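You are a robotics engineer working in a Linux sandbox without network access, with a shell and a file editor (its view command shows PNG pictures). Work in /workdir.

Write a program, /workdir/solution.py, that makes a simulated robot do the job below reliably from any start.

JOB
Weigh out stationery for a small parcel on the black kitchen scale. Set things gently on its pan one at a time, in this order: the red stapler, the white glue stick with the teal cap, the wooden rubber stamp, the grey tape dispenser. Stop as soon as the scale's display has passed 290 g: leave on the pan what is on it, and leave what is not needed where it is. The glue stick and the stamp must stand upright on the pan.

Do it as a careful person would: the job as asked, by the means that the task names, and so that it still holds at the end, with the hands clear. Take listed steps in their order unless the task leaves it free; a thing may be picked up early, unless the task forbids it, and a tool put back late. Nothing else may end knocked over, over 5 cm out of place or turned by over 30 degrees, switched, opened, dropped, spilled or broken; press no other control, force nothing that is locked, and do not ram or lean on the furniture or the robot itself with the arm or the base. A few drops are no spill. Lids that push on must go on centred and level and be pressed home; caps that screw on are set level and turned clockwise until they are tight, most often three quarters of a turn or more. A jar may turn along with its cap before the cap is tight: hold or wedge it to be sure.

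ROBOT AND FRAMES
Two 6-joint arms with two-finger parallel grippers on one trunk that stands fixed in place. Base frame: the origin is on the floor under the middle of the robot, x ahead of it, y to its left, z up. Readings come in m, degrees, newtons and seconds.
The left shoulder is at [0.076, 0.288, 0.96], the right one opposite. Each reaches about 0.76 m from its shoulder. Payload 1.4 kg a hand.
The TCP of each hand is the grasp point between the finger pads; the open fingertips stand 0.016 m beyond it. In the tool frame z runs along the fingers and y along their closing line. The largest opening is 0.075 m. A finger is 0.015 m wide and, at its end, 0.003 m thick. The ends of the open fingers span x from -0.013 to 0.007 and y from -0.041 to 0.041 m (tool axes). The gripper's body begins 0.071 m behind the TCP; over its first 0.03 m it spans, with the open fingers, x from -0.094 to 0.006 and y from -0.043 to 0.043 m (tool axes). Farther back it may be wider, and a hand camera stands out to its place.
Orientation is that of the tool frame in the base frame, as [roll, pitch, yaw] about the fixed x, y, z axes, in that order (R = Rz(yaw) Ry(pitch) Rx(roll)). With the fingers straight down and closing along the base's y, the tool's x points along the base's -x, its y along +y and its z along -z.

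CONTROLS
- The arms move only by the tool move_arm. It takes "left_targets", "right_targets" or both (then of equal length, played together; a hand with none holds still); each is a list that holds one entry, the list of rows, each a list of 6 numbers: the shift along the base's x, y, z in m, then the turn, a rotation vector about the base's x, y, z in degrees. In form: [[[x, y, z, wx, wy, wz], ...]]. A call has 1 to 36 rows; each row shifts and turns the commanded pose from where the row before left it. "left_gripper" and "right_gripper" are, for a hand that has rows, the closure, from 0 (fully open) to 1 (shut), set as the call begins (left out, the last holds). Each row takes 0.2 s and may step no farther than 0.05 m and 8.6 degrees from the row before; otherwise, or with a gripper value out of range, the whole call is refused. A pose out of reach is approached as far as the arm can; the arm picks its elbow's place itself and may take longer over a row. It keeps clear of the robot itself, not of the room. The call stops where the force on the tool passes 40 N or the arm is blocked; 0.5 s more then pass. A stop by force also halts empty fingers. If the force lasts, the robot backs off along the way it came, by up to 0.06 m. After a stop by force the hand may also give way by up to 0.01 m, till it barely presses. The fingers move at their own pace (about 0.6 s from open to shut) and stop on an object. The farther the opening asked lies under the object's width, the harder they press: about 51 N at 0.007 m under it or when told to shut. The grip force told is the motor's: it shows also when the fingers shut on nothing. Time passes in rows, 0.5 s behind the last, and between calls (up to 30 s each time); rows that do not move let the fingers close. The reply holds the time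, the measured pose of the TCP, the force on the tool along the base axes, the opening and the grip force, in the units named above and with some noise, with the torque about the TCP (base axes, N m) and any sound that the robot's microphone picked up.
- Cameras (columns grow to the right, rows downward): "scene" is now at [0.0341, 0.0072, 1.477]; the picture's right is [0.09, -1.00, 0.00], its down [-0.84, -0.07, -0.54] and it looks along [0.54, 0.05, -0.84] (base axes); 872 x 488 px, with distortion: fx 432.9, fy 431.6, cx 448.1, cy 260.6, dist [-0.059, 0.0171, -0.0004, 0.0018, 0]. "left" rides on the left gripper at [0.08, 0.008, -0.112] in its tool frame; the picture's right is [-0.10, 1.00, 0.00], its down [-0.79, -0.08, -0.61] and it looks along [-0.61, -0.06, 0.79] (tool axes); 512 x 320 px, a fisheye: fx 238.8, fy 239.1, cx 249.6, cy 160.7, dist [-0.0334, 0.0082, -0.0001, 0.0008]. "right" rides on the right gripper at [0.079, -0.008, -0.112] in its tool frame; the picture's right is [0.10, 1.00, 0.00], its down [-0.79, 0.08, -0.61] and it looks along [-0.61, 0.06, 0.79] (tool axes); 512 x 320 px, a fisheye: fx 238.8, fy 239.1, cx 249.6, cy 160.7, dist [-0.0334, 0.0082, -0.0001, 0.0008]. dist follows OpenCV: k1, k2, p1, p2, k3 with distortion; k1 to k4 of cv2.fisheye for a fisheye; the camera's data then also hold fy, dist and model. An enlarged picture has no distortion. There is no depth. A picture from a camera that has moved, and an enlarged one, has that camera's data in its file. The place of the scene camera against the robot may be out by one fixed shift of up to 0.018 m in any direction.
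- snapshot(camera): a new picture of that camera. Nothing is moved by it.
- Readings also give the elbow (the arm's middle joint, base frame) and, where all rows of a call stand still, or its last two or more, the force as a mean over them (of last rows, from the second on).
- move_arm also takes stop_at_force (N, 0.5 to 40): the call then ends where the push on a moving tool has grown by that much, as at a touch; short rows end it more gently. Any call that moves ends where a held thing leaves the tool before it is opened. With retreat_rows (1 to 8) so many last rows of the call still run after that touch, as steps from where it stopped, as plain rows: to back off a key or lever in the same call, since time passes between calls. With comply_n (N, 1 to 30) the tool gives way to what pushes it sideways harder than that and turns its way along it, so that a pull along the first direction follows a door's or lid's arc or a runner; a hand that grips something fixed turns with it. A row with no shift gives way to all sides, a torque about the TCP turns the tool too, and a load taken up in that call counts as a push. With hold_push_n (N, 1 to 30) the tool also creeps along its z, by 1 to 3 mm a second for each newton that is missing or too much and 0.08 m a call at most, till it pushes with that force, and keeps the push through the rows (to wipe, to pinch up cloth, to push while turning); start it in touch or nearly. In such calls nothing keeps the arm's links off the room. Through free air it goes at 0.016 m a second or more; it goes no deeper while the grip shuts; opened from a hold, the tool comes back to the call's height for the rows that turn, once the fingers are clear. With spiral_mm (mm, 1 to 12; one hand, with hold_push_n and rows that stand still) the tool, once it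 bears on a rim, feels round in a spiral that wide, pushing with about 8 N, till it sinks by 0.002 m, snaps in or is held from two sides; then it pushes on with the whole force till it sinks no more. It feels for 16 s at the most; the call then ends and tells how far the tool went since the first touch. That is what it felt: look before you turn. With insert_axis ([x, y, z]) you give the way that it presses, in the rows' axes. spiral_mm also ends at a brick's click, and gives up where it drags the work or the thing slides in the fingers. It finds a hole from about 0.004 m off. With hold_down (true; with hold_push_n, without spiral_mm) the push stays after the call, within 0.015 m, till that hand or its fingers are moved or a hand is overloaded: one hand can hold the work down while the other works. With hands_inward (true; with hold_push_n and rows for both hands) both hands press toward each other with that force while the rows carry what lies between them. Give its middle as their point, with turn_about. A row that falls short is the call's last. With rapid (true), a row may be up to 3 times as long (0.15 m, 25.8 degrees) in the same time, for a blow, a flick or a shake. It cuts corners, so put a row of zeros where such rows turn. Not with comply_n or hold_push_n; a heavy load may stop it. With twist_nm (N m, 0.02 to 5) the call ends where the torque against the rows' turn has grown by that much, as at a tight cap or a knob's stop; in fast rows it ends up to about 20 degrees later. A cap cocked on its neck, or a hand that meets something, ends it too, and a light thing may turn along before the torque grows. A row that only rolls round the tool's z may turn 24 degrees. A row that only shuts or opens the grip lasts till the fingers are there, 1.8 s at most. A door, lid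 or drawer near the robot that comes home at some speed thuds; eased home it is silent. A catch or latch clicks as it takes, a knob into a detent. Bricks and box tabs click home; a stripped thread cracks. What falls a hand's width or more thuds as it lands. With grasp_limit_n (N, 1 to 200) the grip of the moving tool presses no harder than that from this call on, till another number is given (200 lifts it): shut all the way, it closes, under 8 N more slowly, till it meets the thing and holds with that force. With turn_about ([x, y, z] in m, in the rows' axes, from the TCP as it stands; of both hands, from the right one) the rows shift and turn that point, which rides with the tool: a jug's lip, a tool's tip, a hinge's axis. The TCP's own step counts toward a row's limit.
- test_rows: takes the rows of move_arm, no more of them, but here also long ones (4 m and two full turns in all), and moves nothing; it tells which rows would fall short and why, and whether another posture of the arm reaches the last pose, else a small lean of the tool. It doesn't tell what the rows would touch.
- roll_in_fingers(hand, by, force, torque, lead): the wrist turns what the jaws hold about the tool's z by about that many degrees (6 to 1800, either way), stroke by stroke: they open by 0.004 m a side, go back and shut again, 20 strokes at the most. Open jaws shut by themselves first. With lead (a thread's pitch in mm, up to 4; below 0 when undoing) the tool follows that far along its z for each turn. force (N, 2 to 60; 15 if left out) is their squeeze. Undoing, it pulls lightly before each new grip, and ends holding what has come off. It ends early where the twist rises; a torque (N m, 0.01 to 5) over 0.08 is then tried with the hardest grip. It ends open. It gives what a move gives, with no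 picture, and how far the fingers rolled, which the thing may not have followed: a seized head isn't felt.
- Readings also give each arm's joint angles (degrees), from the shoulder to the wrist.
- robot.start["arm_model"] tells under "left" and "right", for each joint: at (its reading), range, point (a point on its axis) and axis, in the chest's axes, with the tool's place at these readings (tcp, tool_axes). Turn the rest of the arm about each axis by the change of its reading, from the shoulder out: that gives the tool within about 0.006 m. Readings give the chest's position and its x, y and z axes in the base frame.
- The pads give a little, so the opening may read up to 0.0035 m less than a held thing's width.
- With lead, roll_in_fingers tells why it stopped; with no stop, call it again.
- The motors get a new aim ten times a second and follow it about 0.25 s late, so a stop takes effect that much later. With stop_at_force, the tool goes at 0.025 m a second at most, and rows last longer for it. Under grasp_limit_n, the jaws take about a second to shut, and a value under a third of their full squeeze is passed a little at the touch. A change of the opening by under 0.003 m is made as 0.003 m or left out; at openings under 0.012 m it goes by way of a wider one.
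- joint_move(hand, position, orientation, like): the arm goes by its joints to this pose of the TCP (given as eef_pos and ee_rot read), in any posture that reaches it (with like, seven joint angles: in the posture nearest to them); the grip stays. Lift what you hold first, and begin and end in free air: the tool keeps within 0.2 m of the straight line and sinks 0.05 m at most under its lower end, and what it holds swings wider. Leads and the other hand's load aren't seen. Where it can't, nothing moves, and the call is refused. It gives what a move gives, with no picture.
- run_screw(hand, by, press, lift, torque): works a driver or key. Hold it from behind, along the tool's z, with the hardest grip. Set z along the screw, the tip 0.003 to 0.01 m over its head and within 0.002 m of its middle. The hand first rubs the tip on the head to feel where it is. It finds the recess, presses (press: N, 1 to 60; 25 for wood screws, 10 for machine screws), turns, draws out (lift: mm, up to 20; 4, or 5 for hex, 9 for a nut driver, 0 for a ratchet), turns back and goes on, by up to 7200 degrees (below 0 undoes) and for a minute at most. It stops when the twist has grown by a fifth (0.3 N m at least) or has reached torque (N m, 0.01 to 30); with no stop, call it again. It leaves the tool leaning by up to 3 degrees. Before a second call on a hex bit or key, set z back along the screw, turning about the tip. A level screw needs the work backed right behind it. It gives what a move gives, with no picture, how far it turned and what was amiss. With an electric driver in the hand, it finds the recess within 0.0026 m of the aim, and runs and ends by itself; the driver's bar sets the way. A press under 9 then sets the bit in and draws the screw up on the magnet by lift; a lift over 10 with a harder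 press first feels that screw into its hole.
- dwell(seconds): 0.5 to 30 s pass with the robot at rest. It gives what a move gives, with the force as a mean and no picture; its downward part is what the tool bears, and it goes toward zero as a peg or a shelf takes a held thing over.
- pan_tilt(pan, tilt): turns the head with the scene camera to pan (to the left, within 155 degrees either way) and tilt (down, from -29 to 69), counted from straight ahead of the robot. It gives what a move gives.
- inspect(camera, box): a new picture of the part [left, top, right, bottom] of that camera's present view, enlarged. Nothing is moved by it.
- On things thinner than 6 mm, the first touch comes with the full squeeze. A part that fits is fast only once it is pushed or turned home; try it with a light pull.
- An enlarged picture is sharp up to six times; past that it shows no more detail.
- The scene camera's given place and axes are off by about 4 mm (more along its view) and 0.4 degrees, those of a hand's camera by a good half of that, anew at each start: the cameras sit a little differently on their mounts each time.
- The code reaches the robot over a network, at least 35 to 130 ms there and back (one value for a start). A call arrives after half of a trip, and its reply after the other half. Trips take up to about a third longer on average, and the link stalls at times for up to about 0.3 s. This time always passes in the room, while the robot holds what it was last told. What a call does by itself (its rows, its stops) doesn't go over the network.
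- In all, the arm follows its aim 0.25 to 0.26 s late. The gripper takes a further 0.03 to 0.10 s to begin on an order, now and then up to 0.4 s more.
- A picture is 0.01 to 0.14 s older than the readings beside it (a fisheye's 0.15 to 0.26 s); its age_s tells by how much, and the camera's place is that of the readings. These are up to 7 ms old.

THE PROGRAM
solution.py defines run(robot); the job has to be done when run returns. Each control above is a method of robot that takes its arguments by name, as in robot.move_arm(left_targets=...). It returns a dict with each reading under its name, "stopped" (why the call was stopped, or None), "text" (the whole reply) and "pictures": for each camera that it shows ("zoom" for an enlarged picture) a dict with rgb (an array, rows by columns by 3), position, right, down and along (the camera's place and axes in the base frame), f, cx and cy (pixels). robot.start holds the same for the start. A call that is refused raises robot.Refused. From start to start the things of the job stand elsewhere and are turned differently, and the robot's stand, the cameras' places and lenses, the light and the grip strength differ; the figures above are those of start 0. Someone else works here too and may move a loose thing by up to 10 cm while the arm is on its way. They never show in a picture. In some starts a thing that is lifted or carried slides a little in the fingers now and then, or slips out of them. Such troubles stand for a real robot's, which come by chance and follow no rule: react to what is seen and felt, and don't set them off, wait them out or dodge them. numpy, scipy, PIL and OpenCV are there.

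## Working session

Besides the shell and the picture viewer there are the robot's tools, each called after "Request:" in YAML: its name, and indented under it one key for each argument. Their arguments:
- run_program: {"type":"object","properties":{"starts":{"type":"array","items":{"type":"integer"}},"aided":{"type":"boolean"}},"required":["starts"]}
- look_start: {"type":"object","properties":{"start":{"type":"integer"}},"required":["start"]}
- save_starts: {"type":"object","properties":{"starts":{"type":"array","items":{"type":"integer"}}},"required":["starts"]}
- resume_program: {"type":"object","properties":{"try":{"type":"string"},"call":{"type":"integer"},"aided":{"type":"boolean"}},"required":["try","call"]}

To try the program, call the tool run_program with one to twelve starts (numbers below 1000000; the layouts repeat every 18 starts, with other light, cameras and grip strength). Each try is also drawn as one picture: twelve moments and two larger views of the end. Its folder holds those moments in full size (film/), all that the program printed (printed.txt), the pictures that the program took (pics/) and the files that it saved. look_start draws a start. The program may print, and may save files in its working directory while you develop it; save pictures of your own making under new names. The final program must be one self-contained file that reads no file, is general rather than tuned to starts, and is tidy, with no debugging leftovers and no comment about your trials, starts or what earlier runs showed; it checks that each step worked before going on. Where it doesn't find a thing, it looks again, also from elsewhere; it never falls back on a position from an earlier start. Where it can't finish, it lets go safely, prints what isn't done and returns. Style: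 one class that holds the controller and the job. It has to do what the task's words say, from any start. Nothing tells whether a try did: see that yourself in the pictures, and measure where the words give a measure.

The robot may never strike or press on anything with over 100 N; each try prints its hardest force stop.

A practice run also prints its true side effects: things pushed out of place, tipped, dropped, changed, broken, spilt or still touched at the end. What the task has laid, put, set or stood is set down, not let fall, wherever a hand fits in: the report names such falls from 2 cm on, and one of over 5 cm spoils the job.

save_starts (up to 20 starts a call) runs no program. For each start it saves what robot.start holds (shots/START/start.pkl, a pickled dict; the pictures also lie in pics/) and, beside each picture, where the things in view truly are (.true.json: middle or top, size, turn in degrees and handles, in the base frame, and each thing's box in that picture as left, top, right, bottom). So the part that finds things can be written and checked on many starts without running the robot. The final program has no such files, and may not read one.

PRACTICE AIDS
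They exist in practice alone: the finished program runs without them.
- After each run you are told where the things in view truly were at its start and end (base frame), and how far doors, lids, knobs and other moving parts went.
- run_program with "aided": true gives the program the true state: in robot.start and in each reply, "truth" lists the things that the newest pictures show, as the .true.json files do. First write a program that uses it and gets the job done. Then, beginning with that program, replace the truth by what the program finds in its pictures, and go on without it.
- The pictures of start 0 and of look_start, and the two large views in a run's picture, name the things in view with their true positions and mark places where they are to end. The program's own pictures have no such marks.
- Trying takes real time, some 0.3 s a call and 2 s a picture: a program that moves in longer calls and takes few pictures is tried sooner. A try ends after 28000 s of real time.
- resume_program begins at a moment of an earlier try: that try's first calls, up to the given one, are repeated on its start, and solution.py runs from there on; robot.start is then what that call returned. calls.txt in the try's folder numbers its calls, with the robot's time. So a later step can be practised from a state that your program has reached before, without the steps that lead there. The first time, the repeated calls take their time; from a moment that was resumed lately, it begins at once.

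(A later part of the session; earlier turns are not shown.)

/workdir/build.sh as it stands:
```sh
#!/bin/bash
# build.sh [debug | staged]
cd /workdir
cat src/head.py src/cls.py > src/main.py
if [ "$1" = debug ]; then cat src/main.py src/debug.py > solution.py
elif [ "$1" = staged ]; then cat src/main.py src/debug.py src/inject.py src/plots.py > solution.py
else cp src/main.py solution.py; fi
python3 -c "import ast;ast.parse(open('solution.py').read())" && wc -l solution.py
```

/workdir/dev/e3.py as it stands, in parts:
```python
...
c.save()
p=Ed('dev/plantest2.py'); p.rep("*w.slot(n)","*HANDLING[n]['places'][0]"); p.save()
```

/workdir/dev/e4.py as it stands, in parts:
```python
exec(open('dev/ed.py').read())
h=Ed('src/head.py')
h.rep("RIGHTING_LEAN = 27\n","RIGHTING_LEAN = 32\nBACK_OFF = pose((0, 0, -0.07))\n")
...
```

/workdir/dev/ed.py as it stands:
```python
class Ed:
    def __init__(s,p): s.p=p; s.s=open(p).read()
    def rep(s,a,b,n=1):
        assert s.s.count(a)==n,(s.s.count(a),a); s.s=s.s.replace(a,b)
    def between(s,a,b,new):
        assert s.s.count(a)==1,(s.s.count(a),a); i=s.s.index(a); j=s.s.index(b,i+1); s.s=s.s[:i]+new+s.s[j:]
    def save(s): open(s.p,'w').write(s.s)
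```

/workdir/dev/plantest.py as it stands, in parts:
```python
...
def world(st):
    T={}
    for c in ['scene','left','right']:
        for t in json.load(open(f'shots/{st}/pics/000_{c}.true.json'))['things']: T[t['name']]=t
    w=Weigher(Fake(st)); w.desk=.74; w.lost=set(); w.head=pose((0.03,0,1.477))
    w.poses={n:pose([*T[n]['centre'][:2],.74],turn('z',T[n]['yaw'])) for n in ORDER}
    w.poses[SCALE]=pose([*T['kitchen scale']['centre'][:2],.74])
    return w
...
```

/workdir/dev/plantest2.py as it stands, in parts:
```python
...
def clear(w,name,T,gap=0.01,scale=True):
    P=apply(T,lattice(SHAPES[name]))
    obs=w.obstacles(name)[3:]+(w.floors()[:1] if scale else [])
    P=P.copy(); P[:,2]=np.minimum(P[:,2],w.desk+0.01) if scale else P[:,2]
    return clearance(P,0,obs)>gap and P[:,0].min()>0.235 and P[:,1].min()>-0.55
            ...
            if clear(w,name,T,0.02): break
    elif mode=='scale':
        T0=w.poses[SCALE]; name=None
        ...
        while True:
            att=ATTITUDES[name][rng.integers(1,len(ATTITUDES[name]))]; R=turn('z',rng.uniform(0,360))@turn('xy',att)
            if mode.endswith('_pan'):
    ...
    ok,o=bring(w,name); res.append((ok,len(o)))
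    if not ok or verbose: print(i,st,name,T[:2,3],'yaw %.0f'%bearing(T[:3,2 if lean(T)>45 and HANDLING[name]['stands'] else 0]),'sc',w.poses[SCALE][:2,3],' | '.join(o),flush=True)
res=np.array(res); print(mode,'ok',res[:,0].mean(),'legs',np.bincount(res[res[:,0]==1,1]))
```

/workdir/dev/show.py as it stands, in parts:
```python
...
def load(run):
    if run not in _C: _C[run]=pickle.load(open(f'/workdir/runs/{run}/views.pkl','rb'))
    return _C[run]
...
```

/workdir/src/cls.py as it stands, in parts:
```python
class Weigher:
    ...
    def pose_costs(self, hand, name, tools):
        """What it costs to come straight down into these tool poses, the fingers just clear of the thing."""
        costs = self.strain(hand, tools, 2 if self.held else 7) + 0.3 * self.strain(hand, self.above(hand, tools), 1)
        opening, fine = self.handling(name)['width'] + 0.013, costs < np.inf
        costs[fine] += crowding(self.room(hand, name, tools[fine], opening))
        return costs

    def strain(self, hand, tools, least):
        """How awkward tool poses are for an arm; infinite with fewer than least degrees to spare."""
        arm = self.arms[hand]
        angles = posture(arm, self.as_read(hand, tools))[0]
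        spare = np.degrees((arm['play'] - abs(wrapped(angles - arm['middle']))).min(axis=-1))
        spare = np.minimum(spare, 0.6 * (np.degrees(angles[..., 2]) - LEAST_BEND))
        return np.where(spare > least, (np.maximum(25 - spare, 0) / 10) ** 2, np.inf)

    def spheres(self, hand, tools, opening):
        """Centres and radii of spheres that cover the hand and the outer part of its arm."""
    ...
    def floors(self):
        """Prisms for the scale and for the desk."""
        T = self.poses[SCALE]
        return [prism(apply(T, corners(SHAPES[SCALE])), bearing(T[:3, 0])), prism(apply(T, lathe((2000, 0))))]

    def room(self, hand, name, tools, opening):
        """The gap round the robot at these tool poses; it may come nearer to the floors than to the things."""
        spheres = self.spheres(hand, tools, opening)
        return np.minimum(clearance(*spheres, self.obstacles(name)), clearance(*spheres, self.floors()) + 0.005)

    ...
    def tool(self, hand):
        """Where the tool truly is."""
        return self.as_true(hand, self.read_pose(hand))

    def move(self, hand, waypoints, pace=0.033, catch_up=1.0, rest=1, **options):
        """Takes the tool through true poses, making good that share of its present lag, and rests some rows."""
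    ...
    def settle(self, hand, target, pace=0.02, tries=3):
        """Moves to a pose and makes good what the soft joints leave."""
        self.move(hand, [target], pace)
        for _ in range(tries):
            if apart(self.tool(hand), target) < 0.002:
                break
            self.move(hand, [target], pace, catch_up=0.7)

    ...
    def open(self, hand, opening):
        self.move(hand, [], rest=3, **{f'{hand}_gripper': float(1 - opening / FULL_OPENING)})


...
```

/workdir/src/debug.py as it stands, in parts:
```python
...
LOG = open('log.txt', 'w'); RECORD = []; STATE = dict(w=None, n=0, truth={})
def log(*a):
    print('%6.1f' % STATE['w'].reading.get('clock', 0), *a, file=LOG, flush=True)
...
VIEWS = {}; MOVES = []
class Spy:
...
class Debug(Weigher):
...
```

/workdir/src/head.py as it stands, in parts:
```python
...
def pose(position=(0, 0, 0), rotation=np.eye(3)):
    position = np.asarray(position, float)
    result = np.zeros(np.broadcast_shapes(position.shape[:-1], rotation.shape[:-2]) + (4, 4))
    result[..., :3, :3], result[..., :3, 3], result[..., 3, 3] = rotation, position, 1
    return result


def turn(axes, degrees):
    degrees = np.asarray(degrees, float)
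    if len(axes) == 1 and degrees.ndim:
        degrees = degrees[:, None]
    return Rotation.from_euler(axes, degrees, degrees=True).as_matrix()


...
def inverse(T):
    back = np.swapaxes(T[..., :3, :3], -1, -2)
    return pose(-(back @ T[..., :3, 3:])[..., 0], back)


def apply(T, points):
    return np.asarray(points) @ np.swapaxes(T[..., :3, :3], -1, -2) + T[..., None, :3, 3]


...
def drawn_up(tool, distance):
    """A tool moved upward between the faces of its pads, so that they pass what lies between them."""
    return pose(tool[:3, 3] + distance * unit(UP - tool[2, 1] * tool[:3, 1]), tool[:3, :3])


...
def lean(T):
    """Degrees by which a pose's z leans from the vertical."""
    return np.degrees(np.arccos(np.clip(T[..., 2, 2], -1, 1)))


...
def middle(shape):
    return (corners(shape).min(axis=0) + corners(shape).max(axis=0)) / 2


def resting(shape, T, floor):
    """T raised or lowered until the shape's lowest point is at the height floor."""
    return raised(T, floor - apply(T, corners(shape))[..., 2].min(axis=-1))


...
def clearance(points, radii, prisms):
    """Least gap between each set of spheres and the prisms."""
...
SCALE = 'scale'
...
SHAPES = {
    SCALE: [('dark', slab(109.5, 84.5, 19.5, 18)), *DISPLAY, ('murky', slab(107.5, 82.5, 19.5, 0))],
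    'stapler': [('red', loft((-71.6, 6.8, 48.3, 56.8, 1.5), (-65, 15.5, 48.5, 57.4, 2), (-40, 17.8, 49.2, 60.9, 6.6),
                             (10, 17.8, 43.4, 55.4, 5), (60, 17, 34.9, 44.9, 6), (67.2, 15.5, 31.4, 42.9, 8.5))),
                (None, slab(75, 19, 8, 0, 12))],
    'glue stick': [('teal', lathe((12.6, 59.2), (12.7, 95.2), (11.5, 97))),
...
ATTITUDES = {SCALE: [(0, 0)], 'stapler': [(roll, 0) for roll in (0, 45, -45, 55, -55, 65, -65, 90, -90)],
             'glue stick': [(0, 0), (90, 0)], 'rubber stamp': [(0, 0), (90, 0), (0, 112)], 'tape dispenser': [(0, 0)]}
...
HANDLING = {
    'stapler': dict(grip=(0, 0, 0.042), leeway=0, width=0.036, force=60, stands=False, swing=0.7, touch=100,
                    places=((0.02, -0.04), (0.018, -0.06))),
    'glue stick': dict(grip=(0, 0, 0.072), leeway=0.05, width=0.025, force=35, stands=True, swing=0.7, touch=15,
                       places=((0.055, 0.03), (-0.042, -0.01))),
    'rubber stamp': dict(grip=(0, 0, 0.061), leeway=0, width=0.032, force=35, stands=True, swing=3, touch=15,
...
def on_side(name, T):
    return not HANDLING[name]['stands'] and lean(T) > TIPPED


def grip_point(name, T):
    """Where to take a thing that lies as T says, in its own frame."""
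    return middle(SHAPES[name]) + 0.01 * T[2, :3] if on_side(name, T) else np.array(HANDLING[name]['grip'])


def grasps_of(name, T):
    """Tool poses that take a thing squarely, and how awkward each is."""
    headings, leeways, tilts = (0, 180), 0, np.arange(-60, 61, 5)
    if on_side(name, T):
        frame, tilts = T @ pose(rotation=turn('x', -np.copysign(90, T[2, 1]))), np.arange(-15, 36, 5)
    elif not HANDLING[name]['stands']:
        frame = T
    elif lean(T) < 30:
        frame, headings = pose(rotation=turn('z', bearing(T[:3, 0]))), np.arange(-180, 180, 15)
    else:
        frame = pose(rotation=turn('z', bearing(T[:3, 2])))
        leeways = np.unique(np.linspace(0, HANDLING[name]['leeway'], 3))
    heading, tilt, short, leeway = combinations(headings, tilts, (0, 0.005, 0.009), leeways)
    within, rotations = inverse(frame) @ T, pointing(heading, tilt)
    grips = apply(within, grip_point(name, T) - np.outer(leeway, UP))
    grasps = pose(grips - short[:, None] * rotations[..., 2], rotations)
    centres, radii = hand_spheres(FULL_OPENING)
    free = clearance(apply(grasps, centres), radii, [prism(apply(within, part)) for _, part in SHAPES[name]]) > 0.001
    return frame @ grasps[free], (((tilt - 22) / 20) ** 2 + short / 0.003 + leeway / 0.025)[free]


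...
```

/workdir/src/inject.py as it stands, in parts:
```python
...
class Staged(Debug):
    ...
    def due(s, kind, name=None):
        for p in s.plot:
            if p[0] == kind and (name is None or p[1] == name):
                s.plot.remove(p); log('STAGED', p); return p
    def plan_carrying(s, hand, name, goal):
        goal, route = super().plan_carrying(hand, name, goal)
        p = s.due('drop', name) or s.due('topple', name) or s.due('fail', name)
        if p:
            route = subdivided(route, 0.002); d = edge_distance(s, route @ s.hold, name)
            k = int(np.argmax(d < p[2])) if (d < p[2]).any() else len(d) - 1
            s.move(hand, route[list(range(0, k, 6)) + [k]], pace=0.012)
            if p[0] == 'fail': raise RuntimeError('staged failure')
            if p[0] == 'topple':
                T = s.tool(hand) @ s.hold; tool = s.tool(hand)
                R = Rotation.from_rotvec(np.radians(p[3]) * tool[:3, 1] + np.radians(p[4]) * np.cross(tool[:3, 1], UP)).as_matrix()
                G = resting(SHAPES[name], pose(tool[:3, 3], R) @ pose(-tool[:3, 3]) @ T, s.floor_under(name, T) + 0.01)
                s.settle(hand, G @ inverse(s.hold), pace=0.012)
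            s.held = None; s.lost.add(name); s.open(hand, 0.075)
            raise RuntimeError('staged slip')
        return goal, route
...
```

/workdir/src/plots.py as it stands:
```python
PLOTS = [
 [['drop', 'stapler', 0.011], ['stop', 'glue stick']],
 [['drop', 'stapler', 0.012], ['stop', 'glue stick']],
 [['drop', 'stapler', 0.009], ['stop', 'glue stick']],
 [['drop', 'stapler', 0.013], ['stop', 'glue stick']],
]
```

```bash
cd /workdir; python3 - <<'E'
exec(open('dev/ed.py').read())
e=Ed('dev/plantest2.py')
e.rep("    elif mode=='scale':","""    elif mode in ('propped','perched'):
        name='stapler'; T0=w.poses[name]; S=w.poses[SCALE]; side=np.sign(T0[1,3]-S[1,3])
        for _ in range(999):
            ln=rng.uniform(42,66) if mode=='propped' else -rng.uniform(22,30)
            flip=rng.integers(2); R=turn('z',rng.normal(0,8))@turn('x',side*ln)@turn('z',180*flip)
            T=resting(SHAPES[name],pose(S[:3,3]+[rng.uniform(-.08,.04),side*0.2,0],R),w.desk)
            dense=np.vstack([np.linspace(p,q,8) for _,P in SHAPES[name] for p in P[::3] for q in P[::3]]+[np.linspace((x,y,0),(x,y,.04),20) for x in (.04,.06) for y in (-.015,.015)])
            while clearance(apply(T,dense),0,w.floors()[:1])>0: T[1,3]-=side*0.001
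            if clear(w,name,T,0.002,False): break
    elif mode=='scale':""")
e.rep("rng.integers(1,len(ATTITUDES[name]))","-rng.integers(1,min(3,len(ATTITUDES[name])))")
e.rep("print(i,st,name,T[:2,3],","print(i,st,name,T[:2,3],'lean %.0f'%lean(T),")
e.save()
E
(python3 dev/plantest2.py propped 72 > dev/o1.txt &
python3 dev/plantest2.py perched 72 > dev/o2.txt; wait); cut -c1-220 dev/o1.txt dev/o2.txt
```

```text
0 0 stapler [ 0.519 -0.16 ] lean 57 yaw -175 sc [ 0.597 -0.05 ] FAIL stapler
1 1 stapler [ 0.594 -0.255] lean 54 yaw -177 sc [ 0.56  -0.142] FAIL stapler
2 2 stapler [ 0.449 -0.159] lean 48 yaw -3 sc [ 0.518 -0.05 ] FAIL stapler
3 3 stapler [ 0.5   -0.178] lean 44 yaw 3 sc [ 0.51  -0.064] FAIL stapler
4 4 stapler [ 0.44  -0.305] lean 65 yaw -167 sc [ 0.51  -0.187] FAIL stapler
5 5 stapler [ 0.537 -0.167] lean 61 yaw -2 sc [ 0.583 -0.05 ] FAIL stapler
6 6 stapler [ 0.531 -0.184] lean 55 yaw 160 sc [ 0.566 -0.05 ] FAIL stapler
7 7 stapler [ 0.407 -0.277] lean 57 yaw 178 sc [ 0.46  -0.159] FAIL stapler
8 8 stapler [ 0.429 -0.167] lean 50 yaw -11 sc [ 0.414 -0.05 ] FAIL stapler
9 9 stapler [ 0.473 -0.311] lean 63 yaw 167 sc [ 0.46  -0.177] FAIL stapler
10 10 stapler [ 0.439 -0.179] lean 65 yaw -6 sc [ 0.501 -0.05 ] FAIL stapler
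11 11 stapler [ 0.432 -0.167] lean 45 yaw -170 sc [ 0.509 -0.05 ] FAIL stapler
12 12 stapler [ 0.388 -0.162] lean 48 yaw -174 sc [ 0.446 -0.05 ] FAIL stapler
13 13 stapler [ 0.481 -0.165] lean 63 yaw -172 sc [ 0.53 -0.05] FAIL stapler
14 14 stapler [ 0.536 -0.133] lean 62 yaw 167 sc [0.513 0.   ] FAIL stapler
15 15 stapler [ 0.375 -0.165] lean 59 yaw 169 sc [ 0.45 -0.05] FAIL stapler
16 16 stapler [ 0.579 -0.164] lean 56 yaw -172 sc [ 0.617 -0.05 ] FAIL stapler
17 17 stapler [ 0.433 -0.218] lean 62 yaw -4 sc [ 0.469 -0.1  ] FAIL stapler
18 0 stapler [ 0.527 -0.169] lean 52 yaw 5 sc [ 0.597 -0.05 ] FAIL stapler
19 1 stapler [ 0.487 -0.259] lean 52 yaw 3 sc [ 0.56  -0.142] FAIL stapler
20 2 stapler [ 0.501 -0.172] lean 49 yaw 11 sc [ 0.518 -0.05 ] FAIL stapler
21 3 stapler [ 0.441 -0.174] lean 61 yaw -14 sc [ 0.51  -0.064] FAIL stapler
22 4 stapler [ 0.508 -0.31 ] lean 51 yaw 170 sc [ 0.51  -0.187] FAIL stapler
23 5 stapler [ 0.517 -0.167] lean 59 yaw -0 sc [ 0.583 -0.05 ] FAIL stapler
24 6 stapler [ 0.547 -0.172] lean 50 yaw 171 sc [ 0.566 -0.05 ] FAIL stapler
25 7 stapler [ 0.424 -0.274] lean 46 yaw 176 sc [ 0.46  -0.159] FAIL stapler
26 8 stapler [ 0.42  -0.166] lean 54 yaw -171 sc [ 0.414 -0.05 ] FAIL stapler
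27 9 stapler [ 0.419 -0.302] lean 59 yaw 8 sc [ 0.46  -0.177] FAIL stapler
28 10 stapler [ 0.425 -0.169] lean 62 yaw -2 sc [ 0.501 -0.05 ] FAIL stapler
29 11 stapler [ 0.461 -0.16 ] lean 43 yaw 179 sc [ 0.509 -0.05 ] FAIL stapler
30 12 stapler [ 0.437 -0.169] lean 48 yaw 172 sc [ 0.446 -0.05 ] FAIL stapler
31 13 stapler [ 0.507 -0.181] lean 64 yaw 5 sc [ 0.53 -0.05] FAIL stapler
32 14 stapler [ 0.472 -0.111] lean 46 yaw 180 sc [0.513 0.   ] FAIL stapler
33 15 stapler [ 0.401 -0.168] lean 53 yaw 5 sc [ 0.45 -0.05] FAIL stapler
34 16 stapler [ 0.615 -0.179] lean 42 yaw 21 sc [ 0.617 -0.05 ] FAIL stapler
35 17 stapler [ 0.503 -0.215] lean 50 yaw -171 sc [ 0.469 -0.1  ] FAIL stapler
36 0 stapler [ 0.565 -0.16 ] lean 46 yaw -2 sc [ 0.597 -0.05 ] FAIL stapler
37 1 stapler [ 0.564 -0.269] lean 59 yaw 169 sc [ 0.56  -0.142] FAIL stapler
38 2 stapler [ 0.514 -0.171] lean 54 yaw 6 sc [ 0.518 -0.05 ] FAIL stapler
39 3 stapler [ 0.467 -0.18 ] lean 54 yaw 1 sc [ 0.51  -0.064] FAIL stapler
40 4 stapler [ 0.437 -0.301] lean 60 yaw -6 sc [ 0.51  -0.187] FAIL stapler
41 5 stapler [ 0.602 -0.181] lean 65 yaw 180 sc [ 0.583 -0.05 ] FAIL stapler
42 6 stapler [ 0.57  -0.164] lean 61 yaw -174 sc [ 0.566 -0.05 ] FAIL stapler
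43 7 stapler [ 0.481 -0.273] lean 58 yaw -5 sc [ 0.46  -0.159] FAIL stapler
44 8 stapler [ 0.45  -0.159] lean 45 yaw -177 sc [ 0.414 -0.05 ] FAIL stapler
45 9 stapler [ 0.477 -0.291] lean 56 yaw -179 sc [ 0.46  -0.177] FAIL stapler
46 10 stapler [ 0.496 -0.176] lean 64 yaw -2 sc [ 0.501 -0.05 ] FAIL stapler
47 11 stapler [ 0.441 -0.178] lean 60 yaw 165 sc [ 0.509 -0.05 ] FAIL stapler
48 12 stapler [ 0.449 -0.165] lean 51 yaw 2 sc [ 0.446 -0.05 ] FAIL stapler
49 13 stapler [ 0.525 -0.162] lean 51 yaw -178 sc [ 0.53 -0.05] FAIL stapler
50 14 stapler [ 0.55  -0.115] lean 61 yaw -175 sc [0.513 0.   ] FAIL stapler
51 15 stapler [ 0.397 -0.179] lean 65 yaw -179 sc [ 0.45 -0.05] FAIL stapler
52 16 stapler [ 0.538 -0.167] lean 57 yaw -1 sc [ 0.617 -0.05 ] FAIL stapler
53 17 stapler [ 0.501 -0.213] lean 42 yaw -173 sc [ 0.469 -0.1  ] FAIL stapler
54 0 stapler [ 0.586 -0.171] lean 47 yaw 10 sc [ 0.597 -0.05 ] FAIL stapler
55 1 stapler [ 0.508 -0.264] lean 62 yaw 178 sc [ 0.56  -0.142] FAIL stapler
56 2 stapler [ 0.525 -0.181] lean 59 yaw 14 sc [ 0.518 -0.05 ] FAIL stapler
57 3 stapler [ 0.471 -0.183] lean 58 yaw -168 sc [ 0.51  -0.064] FAIL stapler
58 4 stapler [ 0.455 -0.31 ] lean 49 yaw 163 sc [ 0.51  -0.187] FAIL stapler
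59 5 stapler [ 0.548 -0.172] lean 56 yaw -165 sc [ 0.583 -0.05 ] FAIL stapler
60 6 stapler [ 0.605 -0.17 ] lean 50 yaw 6 sc [ 0.566 -0.05 ] FAIL stapler
61 7 stapler [ 0.465 -0.277] lean 51 yaw 175 sc [ 0.46  -0.159] FAIL stapler
62 8 stapler [ 0.369 -0.168] lean 57 yaw 176 sc [ 0.414 -0.05 ] FAIL stapler
63 9 stapler [ 0.441 -0.305] lean 55 yaw 167 sc [ 0.46  -0.177] FAIL stapler
64 10 stapler [ 0.459 -0.188] lean 65 yaw 169 sc [ 0.501 -0.05 ] FAIL stapler
65 11 stapler [ 0.5   -0.167] lean 43 yaw -170 sc [ 0.509 -0.05 ] FAIL stapler
66 12 stapler [ 0.441 -0.177] lean 64 yaw -4 sc [ 0.446 -0.05 ] FAIL stapler
67 13 stapler [ 0.486 -0.164] lean 52 yaw 179 sc [ 0.53 -0.05] FAIL stapler
68 14 stapler [ 0.508 -0.111] lean 54 yaw -174 sc [0.513 0.   ] FAIL stapler
69 15 stapler [ 0.458 -0.178] lean 56 yaw -159 sc [ 0.45 -0.05] FAIL stapler
70 16 stapler [ 0.653 -0.17 ] lean 51 yaw 7 sc [ 0.617 -0.05 ] FAIL stapler
71 17 stapler [ 0.465 -0.211] lean 48 yaw -1 sc [ 0.469 -0.1  ] FAIL stapler
propped ok 0.0 legs []
perched ok 1.0 legs [ 0 72]
```

```bash
cd /workdir; cat > dev/t.py <<'E'
import sys; sys.argv=sys.argv[:1]
exec(open('dev/plantest.py').read().split("if __name__")[0])
w=world(4); S=w.poses[SCALE]; name='stapler'
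for ln in (45,55,65,90):
    R=turn('x',-ln); T=resting(SHAPES[name],pose(S[:3,3]+[-.03,-0.118-(0.05 if ln==90 else 0),0],R),w.desk); w.poses[name]=T
    g,a=grasps_of(name,T); c,r=w.spheres('right',g,0.061)
    gap=(c[...,2]-r-w.desk); k=np.argmax(gap.min(1)-a*1e-5)
    print(ln,len(g),'best desk gap',gap.min(1).max().round(4),'sphere',gap[k].argmin(),'room',w.room('right',name,g,0.061).max().round(4),'strain',w.strain('right',g,7).min(), 'costs',w.pose_costs('right',name,g).min())
    L=inverse(T)@g[k]; print(L[:3,3], apply(inverse(T),apply(g[k],[[0,0,.016]])))
E
python3 dev/t.py
```

```text
Traceback (most recent call last):
  File "/workdir/dev/t.py", line 7, in <module>
    gap=(c[...,2]-r-w.desk); k=np.argmax(gap.min(1)-a*1e-5)
                               ~~~~~~~~~^^^^^^^^^^^^^^^^^^^
ValueError: attempt to get argmax of an empty sequence
```

```bash
cd /workdir; python3 - <<'E'
exec(open('dev/ed.py').read())
h=Ed('src/head.py')
h.rep('''    return middle(SHAPES[name]) + 0.01 * T[2, :3] if on_side(name, T) else np.array(HANDLING[name]['grip'])
''','''    if on_side(name, T):
        return middle(SHAPES[name]) + [0, np.copysign(0.01, T[2, 1]), 0]
    return np.array(HANDLING[name]['grip'])
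''')
h.save()
E
python3 dev/t.py; python3 dev/plantest2.py propped 72 | cut -c1-200 | tail -30
```

```text
45 66 best desk gap 0.0136 sphere 10 room 0.0186 strain 0.0 costs 0.7300214129762513
[ 0.    -0.019  0.03 ] [[ 0.    -0.003  0.03 ]]
55 66 best desk gap 0.0167 sphere 10 room 0.0217 strain 0.0 costs 0.23251694316410285
[ 0.    -0.019  0.03 ] [[ 0.    -0.003  0.03 ]]
65 66 best desk gap 0.0191 sphere 10 room 0.0241 strain 0.0 costs 0.03477829041543921
[ 0.    -0.019  0.03 ] [[ 0.    -0.003  0.03 ]]
90 66 best desk gap 0.022 sphere 0 room 0.0235 strain 0.0 costs 0.04106550864651616
[ 0.    -0.019  0.03 ] [[ 0.    -0.003  0.03 ]]
propped ok 1.0 legs [ 0  0 72]
```

```bash
cd /workdir; cat > dev/mkresume.py <<'E'
"""dev/mkresume.py START BEGUN... : solution.py = debug build that can be resumed in a try of START"""
import sys,pickle,subprocess,numpy as np
subprocess.run(['./build.sh','debug'])
s=pickle.load(open(f'shots/{sys.argv[1]}/start.pkl','rb'))
def plain(x):
    if isinstance(x,dict): return {k:plain(v) for k,v in x.items()}
    if isinstance(x,(list,tuple,np.ndarray)): return [plain(v) for v in x]
    return x.item() if isinstance(x,np.generic) else x
open('solution.py','a').write(f'''
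ARM_MODEL = {plain(s['arm_model'])!r}
def run(robot):
    spy = Spy(robot)
    start = dict(robot.dwell(seconds=0.5))
    start['pictures'] = {{c: robot.snapshot(camera=c)['pictures'][c] for c in ('scene', 'left', 'right')}}
    start['arm_model'] = ARM_MODEL
    start.setdefault('chest position', {plain(s['chest position'])!r})
    spy.start = start
    w = STATE['w'] = Debug(spy); w.begun = {sys.argv[2:]!r}
    try: w.run()
    except Exception: traceback.print_exc(file=LOG); raise
    finally:
        log('END cpu %.0f' % time.process_time()); pickle.dump((VIEWS, RECORD), open('views.pkl', 'wb'))
''')
E
python3 dev/mkresume.py 340042 stapler
```

```text
1429 solution.py
```

Request:
resume_program:
  try: "023_start340042"
  call: 65
  aided: true

```text
start 340042: the program ran to its end; ended at 385 s after 250 calls; force stops 0; side effects: none; picture: runs/025_start340042/film.png
truly, at the start (base frame, m): stapler middle [0.437, -0.328, 0.756], turned 160.0 degrees; kitchen scale pan top [0.528, -0.187, 0.758], turned -90.0 degrees; glue stick middle [0.333, -0.01, 0.788], turned -121.0 degrees; rubber stamp middle [0.344, 0.075, 0.779], turned 42.0 degrees; tape dispenser middle [0.484, -0.466, 0.776], turned -165.0 degrees; kitchen scale tare button middle [0.424, -0.242, 0.759], slid to -0.0 (shut 0.0, open 0.002); stapler arm middle [0.436, -0.328, 0.781], turned to -0.0 degrees (shut 0.0, open 9.0); kitchen scale middle [0.51, -0.187, 0.749], turned -90.0 degrees
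truly, at the end (base frame, m): stapler middle [0.532, -0.226, 0.774], turned -180.0 degrees; kitchen scale pan top [0.528, -0.187, 0.758], turned -90.0 degrees; glue stick middle [0.566, -0.159, 0.806], turned -124.0 degrees; rubber stamp middle [0.498, -0.148, 0.797], turned 0.0 degrees; tape dispenser middle [0.484, -0.466, 0.776], turned -165.0 degrees; kitchen scale tare button middle [0.424, -0.242, 0.759], slid to -0.0 (shut 0.0, open 0.002); stapler arm middle [0.53, -0.226, 0.799], turned to -0.0 degrees (shut 0.0, open 9.0); brown paper bag middle [0.38, -0.775, 0.885]; kitchen scale middle [0.51, -0.187, 0.749], turned -90.0 degrees
truly, parts that move: kitchen scale tare button slides from 0 (shut) to 2 (open) mm: -0 at the start, -0 to -0 on the way, -0 at the end; stapler arm turns from 0 (shut) to 9 (open) degrees: -0 at the start, -0 to 9 on the way, -0 at the end; button of the front black pen slides from 0 (shut) to 6 (open) mm: -0 at the start, -0 to -0 on the way, -0 at the end; button of the side black pen slides from 0 (shut) to 6 (open) mm: -0 at the start, -0 to -0 on the way, -0 at the end; button of the blue pen slides from 0 (shut) to 6 (open) mm: -0 at the start, -0 to -0 on the way, -0 at the end
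Starting over: the stapler is not in the fingers.
The display reads 230 g.
The display reads 270 g.
The display reads 315 g.
```

```bash
cd /workdir; grep -v "fit #\|sight\|display\|test_rows" runs/025_start340042/log.txt | awk '/TAKE glue/{exit} {print}' | grep -v "move left" | cut -c1-170 | awk 'NR>22' | head -120
```

```text
 170.7 MOUNTS [array([ 0.4, -1.5,  0.8]), array([2.2, 1.6, 1.6])] [array([ 1.4,  0.5, -0.5,  4.6, -2.3,  1.5]), array([-0.5, -0.8,  0.4,  0.4,  2.3,  1.1])]
 170.7 TAKE stapler
 170.7 MAKE_SURE_OF stapler
 170.7 PLAN stapler right (0.475 -0.293 0.758 yaw 178 lean 45.4) heading -2 tilt 34 0.8s
 176.3    move right 9 [ 473. -284.  948.] miss [0.4 -2.5 2.6 | -0.4 -0.1 -0.3] w 74.5 f 0 F [-5.8, 2.3, 0.1]
 176.3 CLOSE_IN right stapler
 178.0    move right 0 [ 474. -284.  948.] miss [1.2 -2.2 2.8 | -0.4 -0.2 -0.5] w 65.5 f 0 F [-2.0, 1.2, 0.1]
 178.0   spot (0.475 -0.289 0.759 yaw 179 lean 45.4) vs truth [-2.9 12.4] yaw 1 tilt 43
 180.4    move right 1 [ 470. -311.  825.] miss [-3.1 1.9 -1.4 | 0.1 0.3 0.1] w 65.5 f 0 F [-1.1, 1.1, 1.9]
 181.4    move right 1 [ 473. -312.  825.] miss [-0.2 0.5 -1.0 | 0.1 0.3 0.1] w 65.5 f 0 F [-3.6, 1.8, 0.9]
 181.4   spot (0.477 -0.291 0.759 yaw 178 lean 45.4) vs truth [-0.8 10.9] yaw -0 tilt 43
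 183.1    move right 1 [ 475. -280.  791.] miss [-0.5 -1.1 0.8 | 0.2 -0.2 0.1] w 65.5 f 0 F [-3.1, 1.5, 3.2]
 183.1   spot (0.478 -0.289 0.759 yaw 178 lean 45.4) vs truth [-0.3 12.8] yaw 0 tilt 43
 184.3    move right 1 [ 476. -277.  792.] miss [0.1 0.6 1.0 | 0.1 0.1 0.1] w 65.5 f 0 F [-4.6, 1.3, 2.1]
 184.3   spot (0.478 -0.288 0.759 yaw 178 lean 45.4) vs truth [ 0.  13.2] yaw -0 tilt 43
 187.3    move right 0 [ 477. -279.  790.] miss [1.1 -1.5 -1.2 | -0.6 0.3 -0.3] w 47.5 f 23 F [0.7, -1.2, 1.3]
 187.3 DELIVER
 188.5    move right 1 [ 475. -279.  802.] miss [-1.6 0.2 -5.4 | -0.1 0.3 -0.1] w 47.5 f 23 F [1.2, -1.7, -4.8]
 189.5    move right 1 [ 473. -278.  803.] miss [-4.0 0.6 -4.9 | -0.1 1.0 0.1] w 47.5 f 23 F [-1.0, 0.2, -4.8]
 190.5    move right 1 [ 477. -279.  807.] miss [0.4 -0.7 -0.3 | -0.3 -0.0 0.0] w 47.5 f 23 F [-0.8, 0.7, -4.1]
 190.5    recognise #56 tape dispenser at [ 485. -485.  772.] m0.17 v0.54 s15 (0.482 -0.468 0.746 yaw -6 lean 0.0)
 190.5   find tape dispenser LOST
 190.5   carry (0.478 -0.293 0.773 yaw 177 lean 46.2) vs truth [2.  6.4] yaw -6 tilt 48 -> scale (-0.107 -0.146 0.008 yaw 150 lean 25.0) 10 top 41
 190.5    STOPPED stopped in row 12 (right hand): the held thing left the tool; the commanded pose is now the measured one
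 195.0    move right 10 [ 435. -303.  830.] miss [0.0 0.0 0.0 | 0.0 0.0 0.0] w 29.8 f 0 F [-0.7, 0.2, -1.5]
 195.0 !! deliver the stapler is not in the fingers
 196.8    move right 1 [ 433. -303.  947.] miss [-1.7 0.7 -1.6 | 0.2 0.6 -0.1] w 0.0 f 45 F [0.5, 2.1, -5.9]
 201.2    move right 9 [ 202. -389. 1002.] miss [1.7 1.0 1.6 | 0.6 -0.6 0.4] w 75.0 f 0 F [0.4, 1.8, -1.5]
 201.2 SURVEY
 201.2    recognise #62 stapler at [ 510. -290.  771.] m0.80 v1.00 s121 (0.443 -0.308 0.760 yaw 162 lean 55.8)
 201.2   find stapler vs truth [-0.2 11.9] yaw 0 tilt 58
 201.2    recognise #63 tape dispenser at [ 490. -480.  772.] m0.61 v1.00 s115 (0.479 -0.459 0.746 yaw -166 lean 0.1)
 201.2   find tape dispenser vs truth [-2.  -0.8] yaw -1 tilt 0
 201.2 MAKE_SURE_OF scale
 201.2 MAKE_SURE_OF stapler
 201.2 TAKE stapler
 201.2 MAKE_SURE_OF stapler
 201.2 PLAN stapler right (0.443 -0.308 0.760 yaw 162 lean 55.8) heading -18 tilt 29 1.0s
 207.7    move right 9 [ 444. -295.  940.] miss [-2.0 -4.2 -2.0 | -0.3 0.9 -0.1] w 75.0 f 0 F [-2.6, 0.5, 0.1]
 207.7 CLOSE_IN right stapler
 209.2    move right 0 [ 444. -295.  940.] miss [-2.0 -4.2 -2.0 | -0.3 0.9 -0.1] w 75.0 f 0 F [-0.9, -0.4, 0.9]
 209.2   spot (0.444 -0.307 0.760 yaw 163 lean 55.8) vs truth [ 0.7 12.7] yaw 1 tilt 58
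 211.4    move right 1 [ 440. -315.  833.] miss [2.3 1.9 3.0 | -0.1 -0.4 0.2] w 75.0 f 0 F [-0.4, 0.0, 2.5]
 212.4    move right 1 [ 439. -317.  832.] miss [0.5 0.8 1.6 | -0.1 -0.4 0.1] w 75.0 f 0 F [-0.9, 0.1, 2.9]
 212.4   spot (0.444 -0.309 0.759 yaw 162 lean 55.9) vs truth [ 1.5 10.5] yaw -0 tilt 58
 214.0    move right 1 [ 445. -293.  788.] miss [-2.1 -0.2 -0.8 | 0.6 0.1 0.2] w 75.0 f 0 F [-0.2, -1.3, 1.4]
 215.0    move right 1 [ 448. -293.  788.] miss [0.2 0.1 -0.1 | 0.3 -0.2 -0.0] w 75.0 f 0 F [-2.2, -0.3, 0.3]
 215.0   spot (0.446 -0.307 0.759 yaw 162 lean 55.9) vs truth [ 2.9 13.1] yaw 0 tilt 58
 216.2    move right 1 [ 449. -290.  788.] miss [-0.2 0.2 -0.7 | -0.4 0.1 0.0] w 75.0 f 0 F [-3.3, 0.0, 1.6]
 216.2   spot (0.446 -0.306 0.759 yaw 162 lean 55.9) vs truth [ 3.3 13.6] yaw 0 tilt 58
 219.8    move right 0 [ 447. -290.  785.] miss [-1.6 -0.4 -3.1 | -0.5 0.9 -0.2] w 47.5 f 21 F [-0.2, -0.4, 1.1]
 219.8 DELIVER
 221.0    move right 1 [ 442. -290.  798.] miss [-5.0 0.6 -5.6 | -0.1 1.0 -0.2] w 47.5 f 21 F [0.0, -1.0, -4.5]
 222.0    move right 1 [ 445. -292.  799.] miss [-2.7 -1.5 -3.8 | -0.3 0.8 -0.2] w 47.5 f 22 F [-0.1, 0.6, -4.7]
 223.0    move right 1 [ 448. -290.  803.] miss [1.0 0.3 -0.3 | -0.4 0.1 0.1] w 47.5 f 21 F [-0.1, -1.3, -4.6]
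 223.0   carry (0.444 -0.309 0.774 yaw 162 lean 56.9) vs truth [3.6 7.6] yaw -4 tilt 58 -> scale (-0.107 -0.146 0.008 yaw 150 lean 25.0) 8 top 36
 228.9    move right 8 [ 400. -324.  824.] miss [2.3 0.1 0.3 | -0.3 -0.0 -1.8] w 47.5 f 21 F [1.0, 0.3, -1.5]
 228.9   carry (0.402 -0.324 0.792 yaw 148 lean 25.2) vs truth [2.2 2.9] yaw -3 tilt 27 -> scale (-0.107 -0.146 0.008 yaw 150 lean 25.0) 3 top 18
 231.0    move right 1 [ 401. -325.  800.] miss [3.4 -1.6 2.1 | -0.1 -0.5 -0.1] w 47.5 f 21 F [-0.2, 1.9, 0.9]
 232.0    move right 1 [ 397. -323.  798.] miss [-1.0 0.8 -0.1 | 0.2 0.2 0.1] w 47.5 f 22 F [0.4, 0.0, -0.7]
 232.0   carry (0.399 -0.324 0.764 yaw 150 lean 24.9) vs truth [2. 3.] yaw -3 tilt 26 -> scale (-0.107 -0.146 0.008 yaw 150 lean 25.0) 3 top 18
 232.0 LOWER right
 233.9    move right 1 [ 398. -323.  793.] miss [0.7 0.3 0.4 | -0.2 -0.5 0.1] w 47.5 f 21 F [-0.5, -0.1, 1.1]
 234.7    move right 1 [ 398. -323.  790.] miss [-0.1 0.7 -0.5 | 0.1 0.1 0.0] w 47.5 f 22 F [-1.3, 0.1, 2.6]
 235.5    move right 1 [ 398. -324.  790.] miss [0.7 -0.5 1.5 | 0.0 -0.1 -0.0] w 47.5 f 22 F [-0.8, 1.3, 0.7]
 236.3    move right 1 [ 398. -324.  787.] miss [0.5 0.1 -1.0 | -0.0 0.0 0.2] w 47.5 f 21 F [-1.0, 1.1, 1.2]
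 237.4    move right 1 [ 397. -323.  786.] miss [-0.7 0.4 0.6 | 0.1 -0.1 -0.2] w 47.5 f 21 F [0.3, 1.6, -3.0]
 237.4 RELEASE right
 238.9    move right 0 [ 396. -323.  786.] miss [-1.3 0.7 1.0 | 0.3 -0.2 0.0] w 61.5 f 0 F [0.4, 0.7, -0.1]
 243.3    move right 1 [ 341. -361.  789.] miss [3.2 -0.0 3.1 | 0.2 -1.1 0.4] w 61.5 f 0 F [0.2, 3.3, 1.1]
 245.8    move right 1 [ 339. -361.  950.] miss [-1.7 -0.0 0.1 | 0.3 0.4 -0.2] w 61.5 f 0 F [2.8, 1.3, -3.5]
 250.2    move right 9 [ 201. -390. 1002.] miss [0.9 0.2 2.0 | 0.6 0.3 0.5] w 75.0 f 0 F [-0.6, -0.9, -1.1]
 250.2 SURVEY
 250.2    recognise #102 stapler at [ 360. -305.  771.] m0.88 v1.00 s133 (0.391 -0.327 0.747 yaw 147 lean 0.1)
 250.2   find stapler vs truth [-4.3  3.2] yaw -0 tilt 0
 250.2 MAKE_SURE_OF scale
 250.2 MAKE_SURE_OF stapler
 250.2 TAKE stapler
 250.2 MAKE_SURE_OF stapler
 250.2 PLAN stapler right (0.391 -0.327 0.747 yaw 147 lean 0.1) heading -33 tilt 20 0.1s
 254.8    move right 9 [ 391. -326.  922.] miss [-0.1 1.3 -0.4 | -0.0 0.4 -0.0] w 75.0 f 0 F [-4.4, -0.5, -1.3]
 254.8 CLOSE_IN right stapler
 256.4    move right 0 [ 391. -326.  922.] miss [-0.0 1.2 -0.3 | -0.1 0.3 -0.0] w 75.0 f 0 F [-3.7, 0.4, -0.5]
 256.4   spot (0.391 -0.328 0.745 yaw 147 lean 0.2) vs truth [-4.3  1.8] yaw -0 tilt 0
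 258.3    move right 1 [ 392. -328.  837.] miss [0.6 -0.1 -0.7 | -0.2 -0.4 -0.2] w 75.0 f 0 F [-0.3, 1.3, 2.2]
 258.3   spot (0.391 -0.329 0.745 yaw 147 lean 0.4) vs truth [-4.3  0.9] yaw -0 tilt 0
 259.9    move right 1 [ 391. -330.  789.] miss [0.2 -1.2 1.7 | -0.0 -0.0 0.3] w 75.0 f 0 F [1.5, 1.0, 1.3]
 260.9    move right 1 [ 391. -329.  788.] miss [0.3 0.3 0.7 | 0.1 0.0 -0.1] w 75.0 f 0 F [0.0, -0.1, 1.7]
 260.9   spot (0.392 -0.327 0.745 yaw 147 lean 0.4) vs truth [-4.   2.6] yaw -0 tilt 0
 263.3    move right 0 [ 392. -329.  788.] miss [0.5 0.2 0.6 | 0.1 -0.1 -0.1] w 35.1 f 59 F [0.1, 0.6, 1.6]
 263.3 DELIVER
 264.5    move right 1 [ 384. -328.  799.] miss [-7.2 0.5 -6.4 | 0.1 1.6 0.0] w 35.1 f 59 F [-1.3, 0.1, -4.2]
 265.6    move right 1 [ 390. -329.  804.] miss [-1.5 -0.1 -1.4 | 0.1 0.3 -0.1] w 35.1 f 59 F [-0.9, 0.3, -4.2]
 266.6    move right 1 [ 390. -329.  805.] miss [-1.4 0.0 -1.1 | -0.0 0.4 0.2] w 35.1 f 59 F [0.2, -0.5, -4.6]
 266.6   carry (0.390 -0.327 0.762 yaw 147 lean 0.4) vs truth [-3.5  2.4] yaw -0 tilt 1 -> scale (0.018 -0.040 0.018 yaw 180 lean 0.0) 17 top 38
 270.1    move right 10 [ 467. -269.  826.] miss [0.6 -2.3 0.0 | 0.3 0.1 -0.3] w 35.1 f 59 F [-4.5, -1.0, -1.5]
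 270.1   carry (0.467 -0.270 0.783 yaw 165 lean 0.5) vs truth [-3.8  0.8] yaw -0 tilt 1 -> scale (0.018 -0.040 0.018 yaw 180 lean 0.0) 9 top 38
 273.2    move right 9 [ 525. -219.  826.] miss [-0.9 0.3 -0.6 | 0.3 -0.2 -0.1] w 35.1 f 59 F [-5.9, -1.2, -2.0]
 273.2   carry (0.528 -0.220 0.781 yaw 180 lean 4.6) vs truth [-4.6  0.4] yaw -0 tilt 4 -> scale (0.018 -0.040 0.018 yaw 180 lean 0.0) 3 top 38
 275.5    move right 3 [ 527. -220.  828.] miss [1.2 -0.5 0.8 | -0.2 -0.2 0.2] w 35.1 f 59 F [-7.3, -1.4, -2.1]
 275.5   carry (0.527 -0.218 0.784 yaw -180 lean 0.4) vs truth [-3.1 -0.3] yaw -1 tilt 1 -> scale (0.018 -0.040 0.018 yaw 180 lean 0.0) 3 top 38
 275.5 LOWER right
 277.9    move right 1 [ 526. -218.  812.] miss [0.3 0.8 -0.6 | -0.1 0.1 -0.0] w 35.1 f 59 F [-0.5, 0.2, -0.7]
 278.9    move right 1 [ 526. -218.  809.] miss [0.2 1.0 -0.8 | 0.2 -0.1 0.0] w 35.1 f 59 F [2.7, 0.6, -1.2]
 280.0    move right 1 [ 526. -219.  808.] miss [0.2 -0.3 0.7 | 0.0 0.0 -0.0] w 35.1 f 58 F [-2.7, -0.7, -0.7]
 281.0    move right 1 [ 526. -218.  808.] miss [0.3 1.5 1.8 | 0.0 -0.2 0.2] w 35.1 f 59 F [4.0, 0.5, -0.5]
 281.0 RELEASE right
 282.8    move right 0 [ 527. -218.  808.] miss [1.0 0.9 1.7 | 0.0 -0.3 0.1] w 75.0 f 0 F [1.7, 0.5, 0.8]
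 284.7    move right 1 [ 530. -217.  923.] miss [3.5 0.9 0.7 | 0.1 -0.4 0.1] w 75.0 f 0 F [4.6, 1.0, -1.4]
 289.1    move right 9 [ 200. -393. 1003.] miss [0.3 -2.5 3.1 | -0.0 -0.7 0.0] w 75.0 f 0 F [2.7, -1.0, 1.9]
 289.1 SURVEY
 289.1    recognise #142 stapler at [ 495. -230.  771.] m0.88 v1.00 s132 (0.525 -0.218 0.764 yaw -180 lean 0.2)
 289.1   find stapler vs truth [-4.4 -0. ] yaw 0 tilt 0
 289.1 MAKE_SURE_OF scale
 289.1 MAKE_SURE_OF stapler
```

View /workdir/runs/025_start340042/film.png

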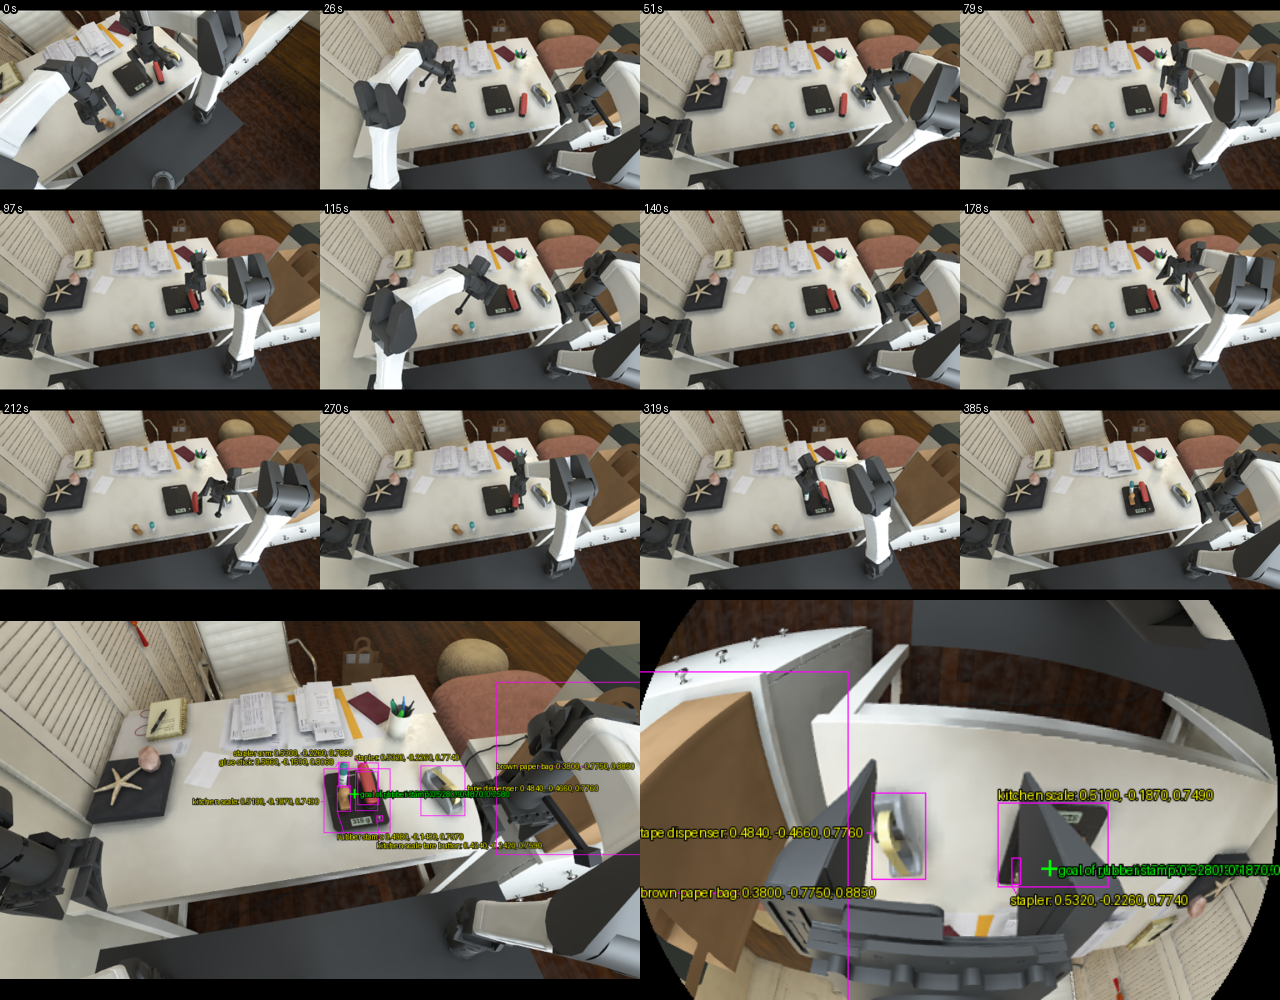

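```bash
cd /workdir; python3 - <<'E'
exec(open('dev/ed.py').read())
e=Ed('src/inject.py')
e.rep('''        p = s.due('drop', name) or''','''        p = s.due('prop', name)
        if p:   # name, distance of the lower edge from the scale, roll toward the scale, yaw
            S, T = s.poses[SCALE], s.poses[name]; side = np.sign(T[1, 3] - S[1, 3]); flip = 180 * (goal[0, 0] < 0)
            def at(d, roll, h): 
                R = turn('z', p[4]) @ turn('x', side * roll) @ turn('z', flip)
                edge = np.array([0, -side * 0.019, 0]) @ turn('z', flip)
                return resting(SHAPES[name], pose(S[:3, 3] + [-0.02, side * (0.0845 + d), 0] - R @ edge, R), s.desk + h) @ inverse(s.hold)
            s.settle(hand, at(p[2], 0, 0.025), pace=0.012); s.settle(hand, at(p[2], p[3], 0.02), pace=0.012); s.settle(hand, at(p[2], p[3], 0.004), pace=0.012)
            s.held = None; s.lost.add(name); s.open(hand, 0.043); s.move(hand, [drawn_up(s.tool(hand), 0.05)], pace=0.004)
            raise RuntimeError('staged slip')
        p = s.due('drop', name) or''')
e.save()
E
cat > src/plots.py <<'E'
PLOTS = [
 [['prop', 'stapler', 0.028, 47, 0], ['stop', 'glue stick']],
 [['prop', 'stapler', 0.020, 45, 8], ['stop', 'glue stick']],
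 [['prop', 'stapler', 0.034, 48, -10], ['stop', 'glue stick']],
]
E
./build.sh staged; python3 -c "
for s in (2160,2180,2201,2167,2188,2209): print(s,s%18,s//18%3)"
```

```text
1501 solution.py
2160 0 0
2180 2 1
2201 5 2
2167 7 0
2188 10 1
2209 13 2
```

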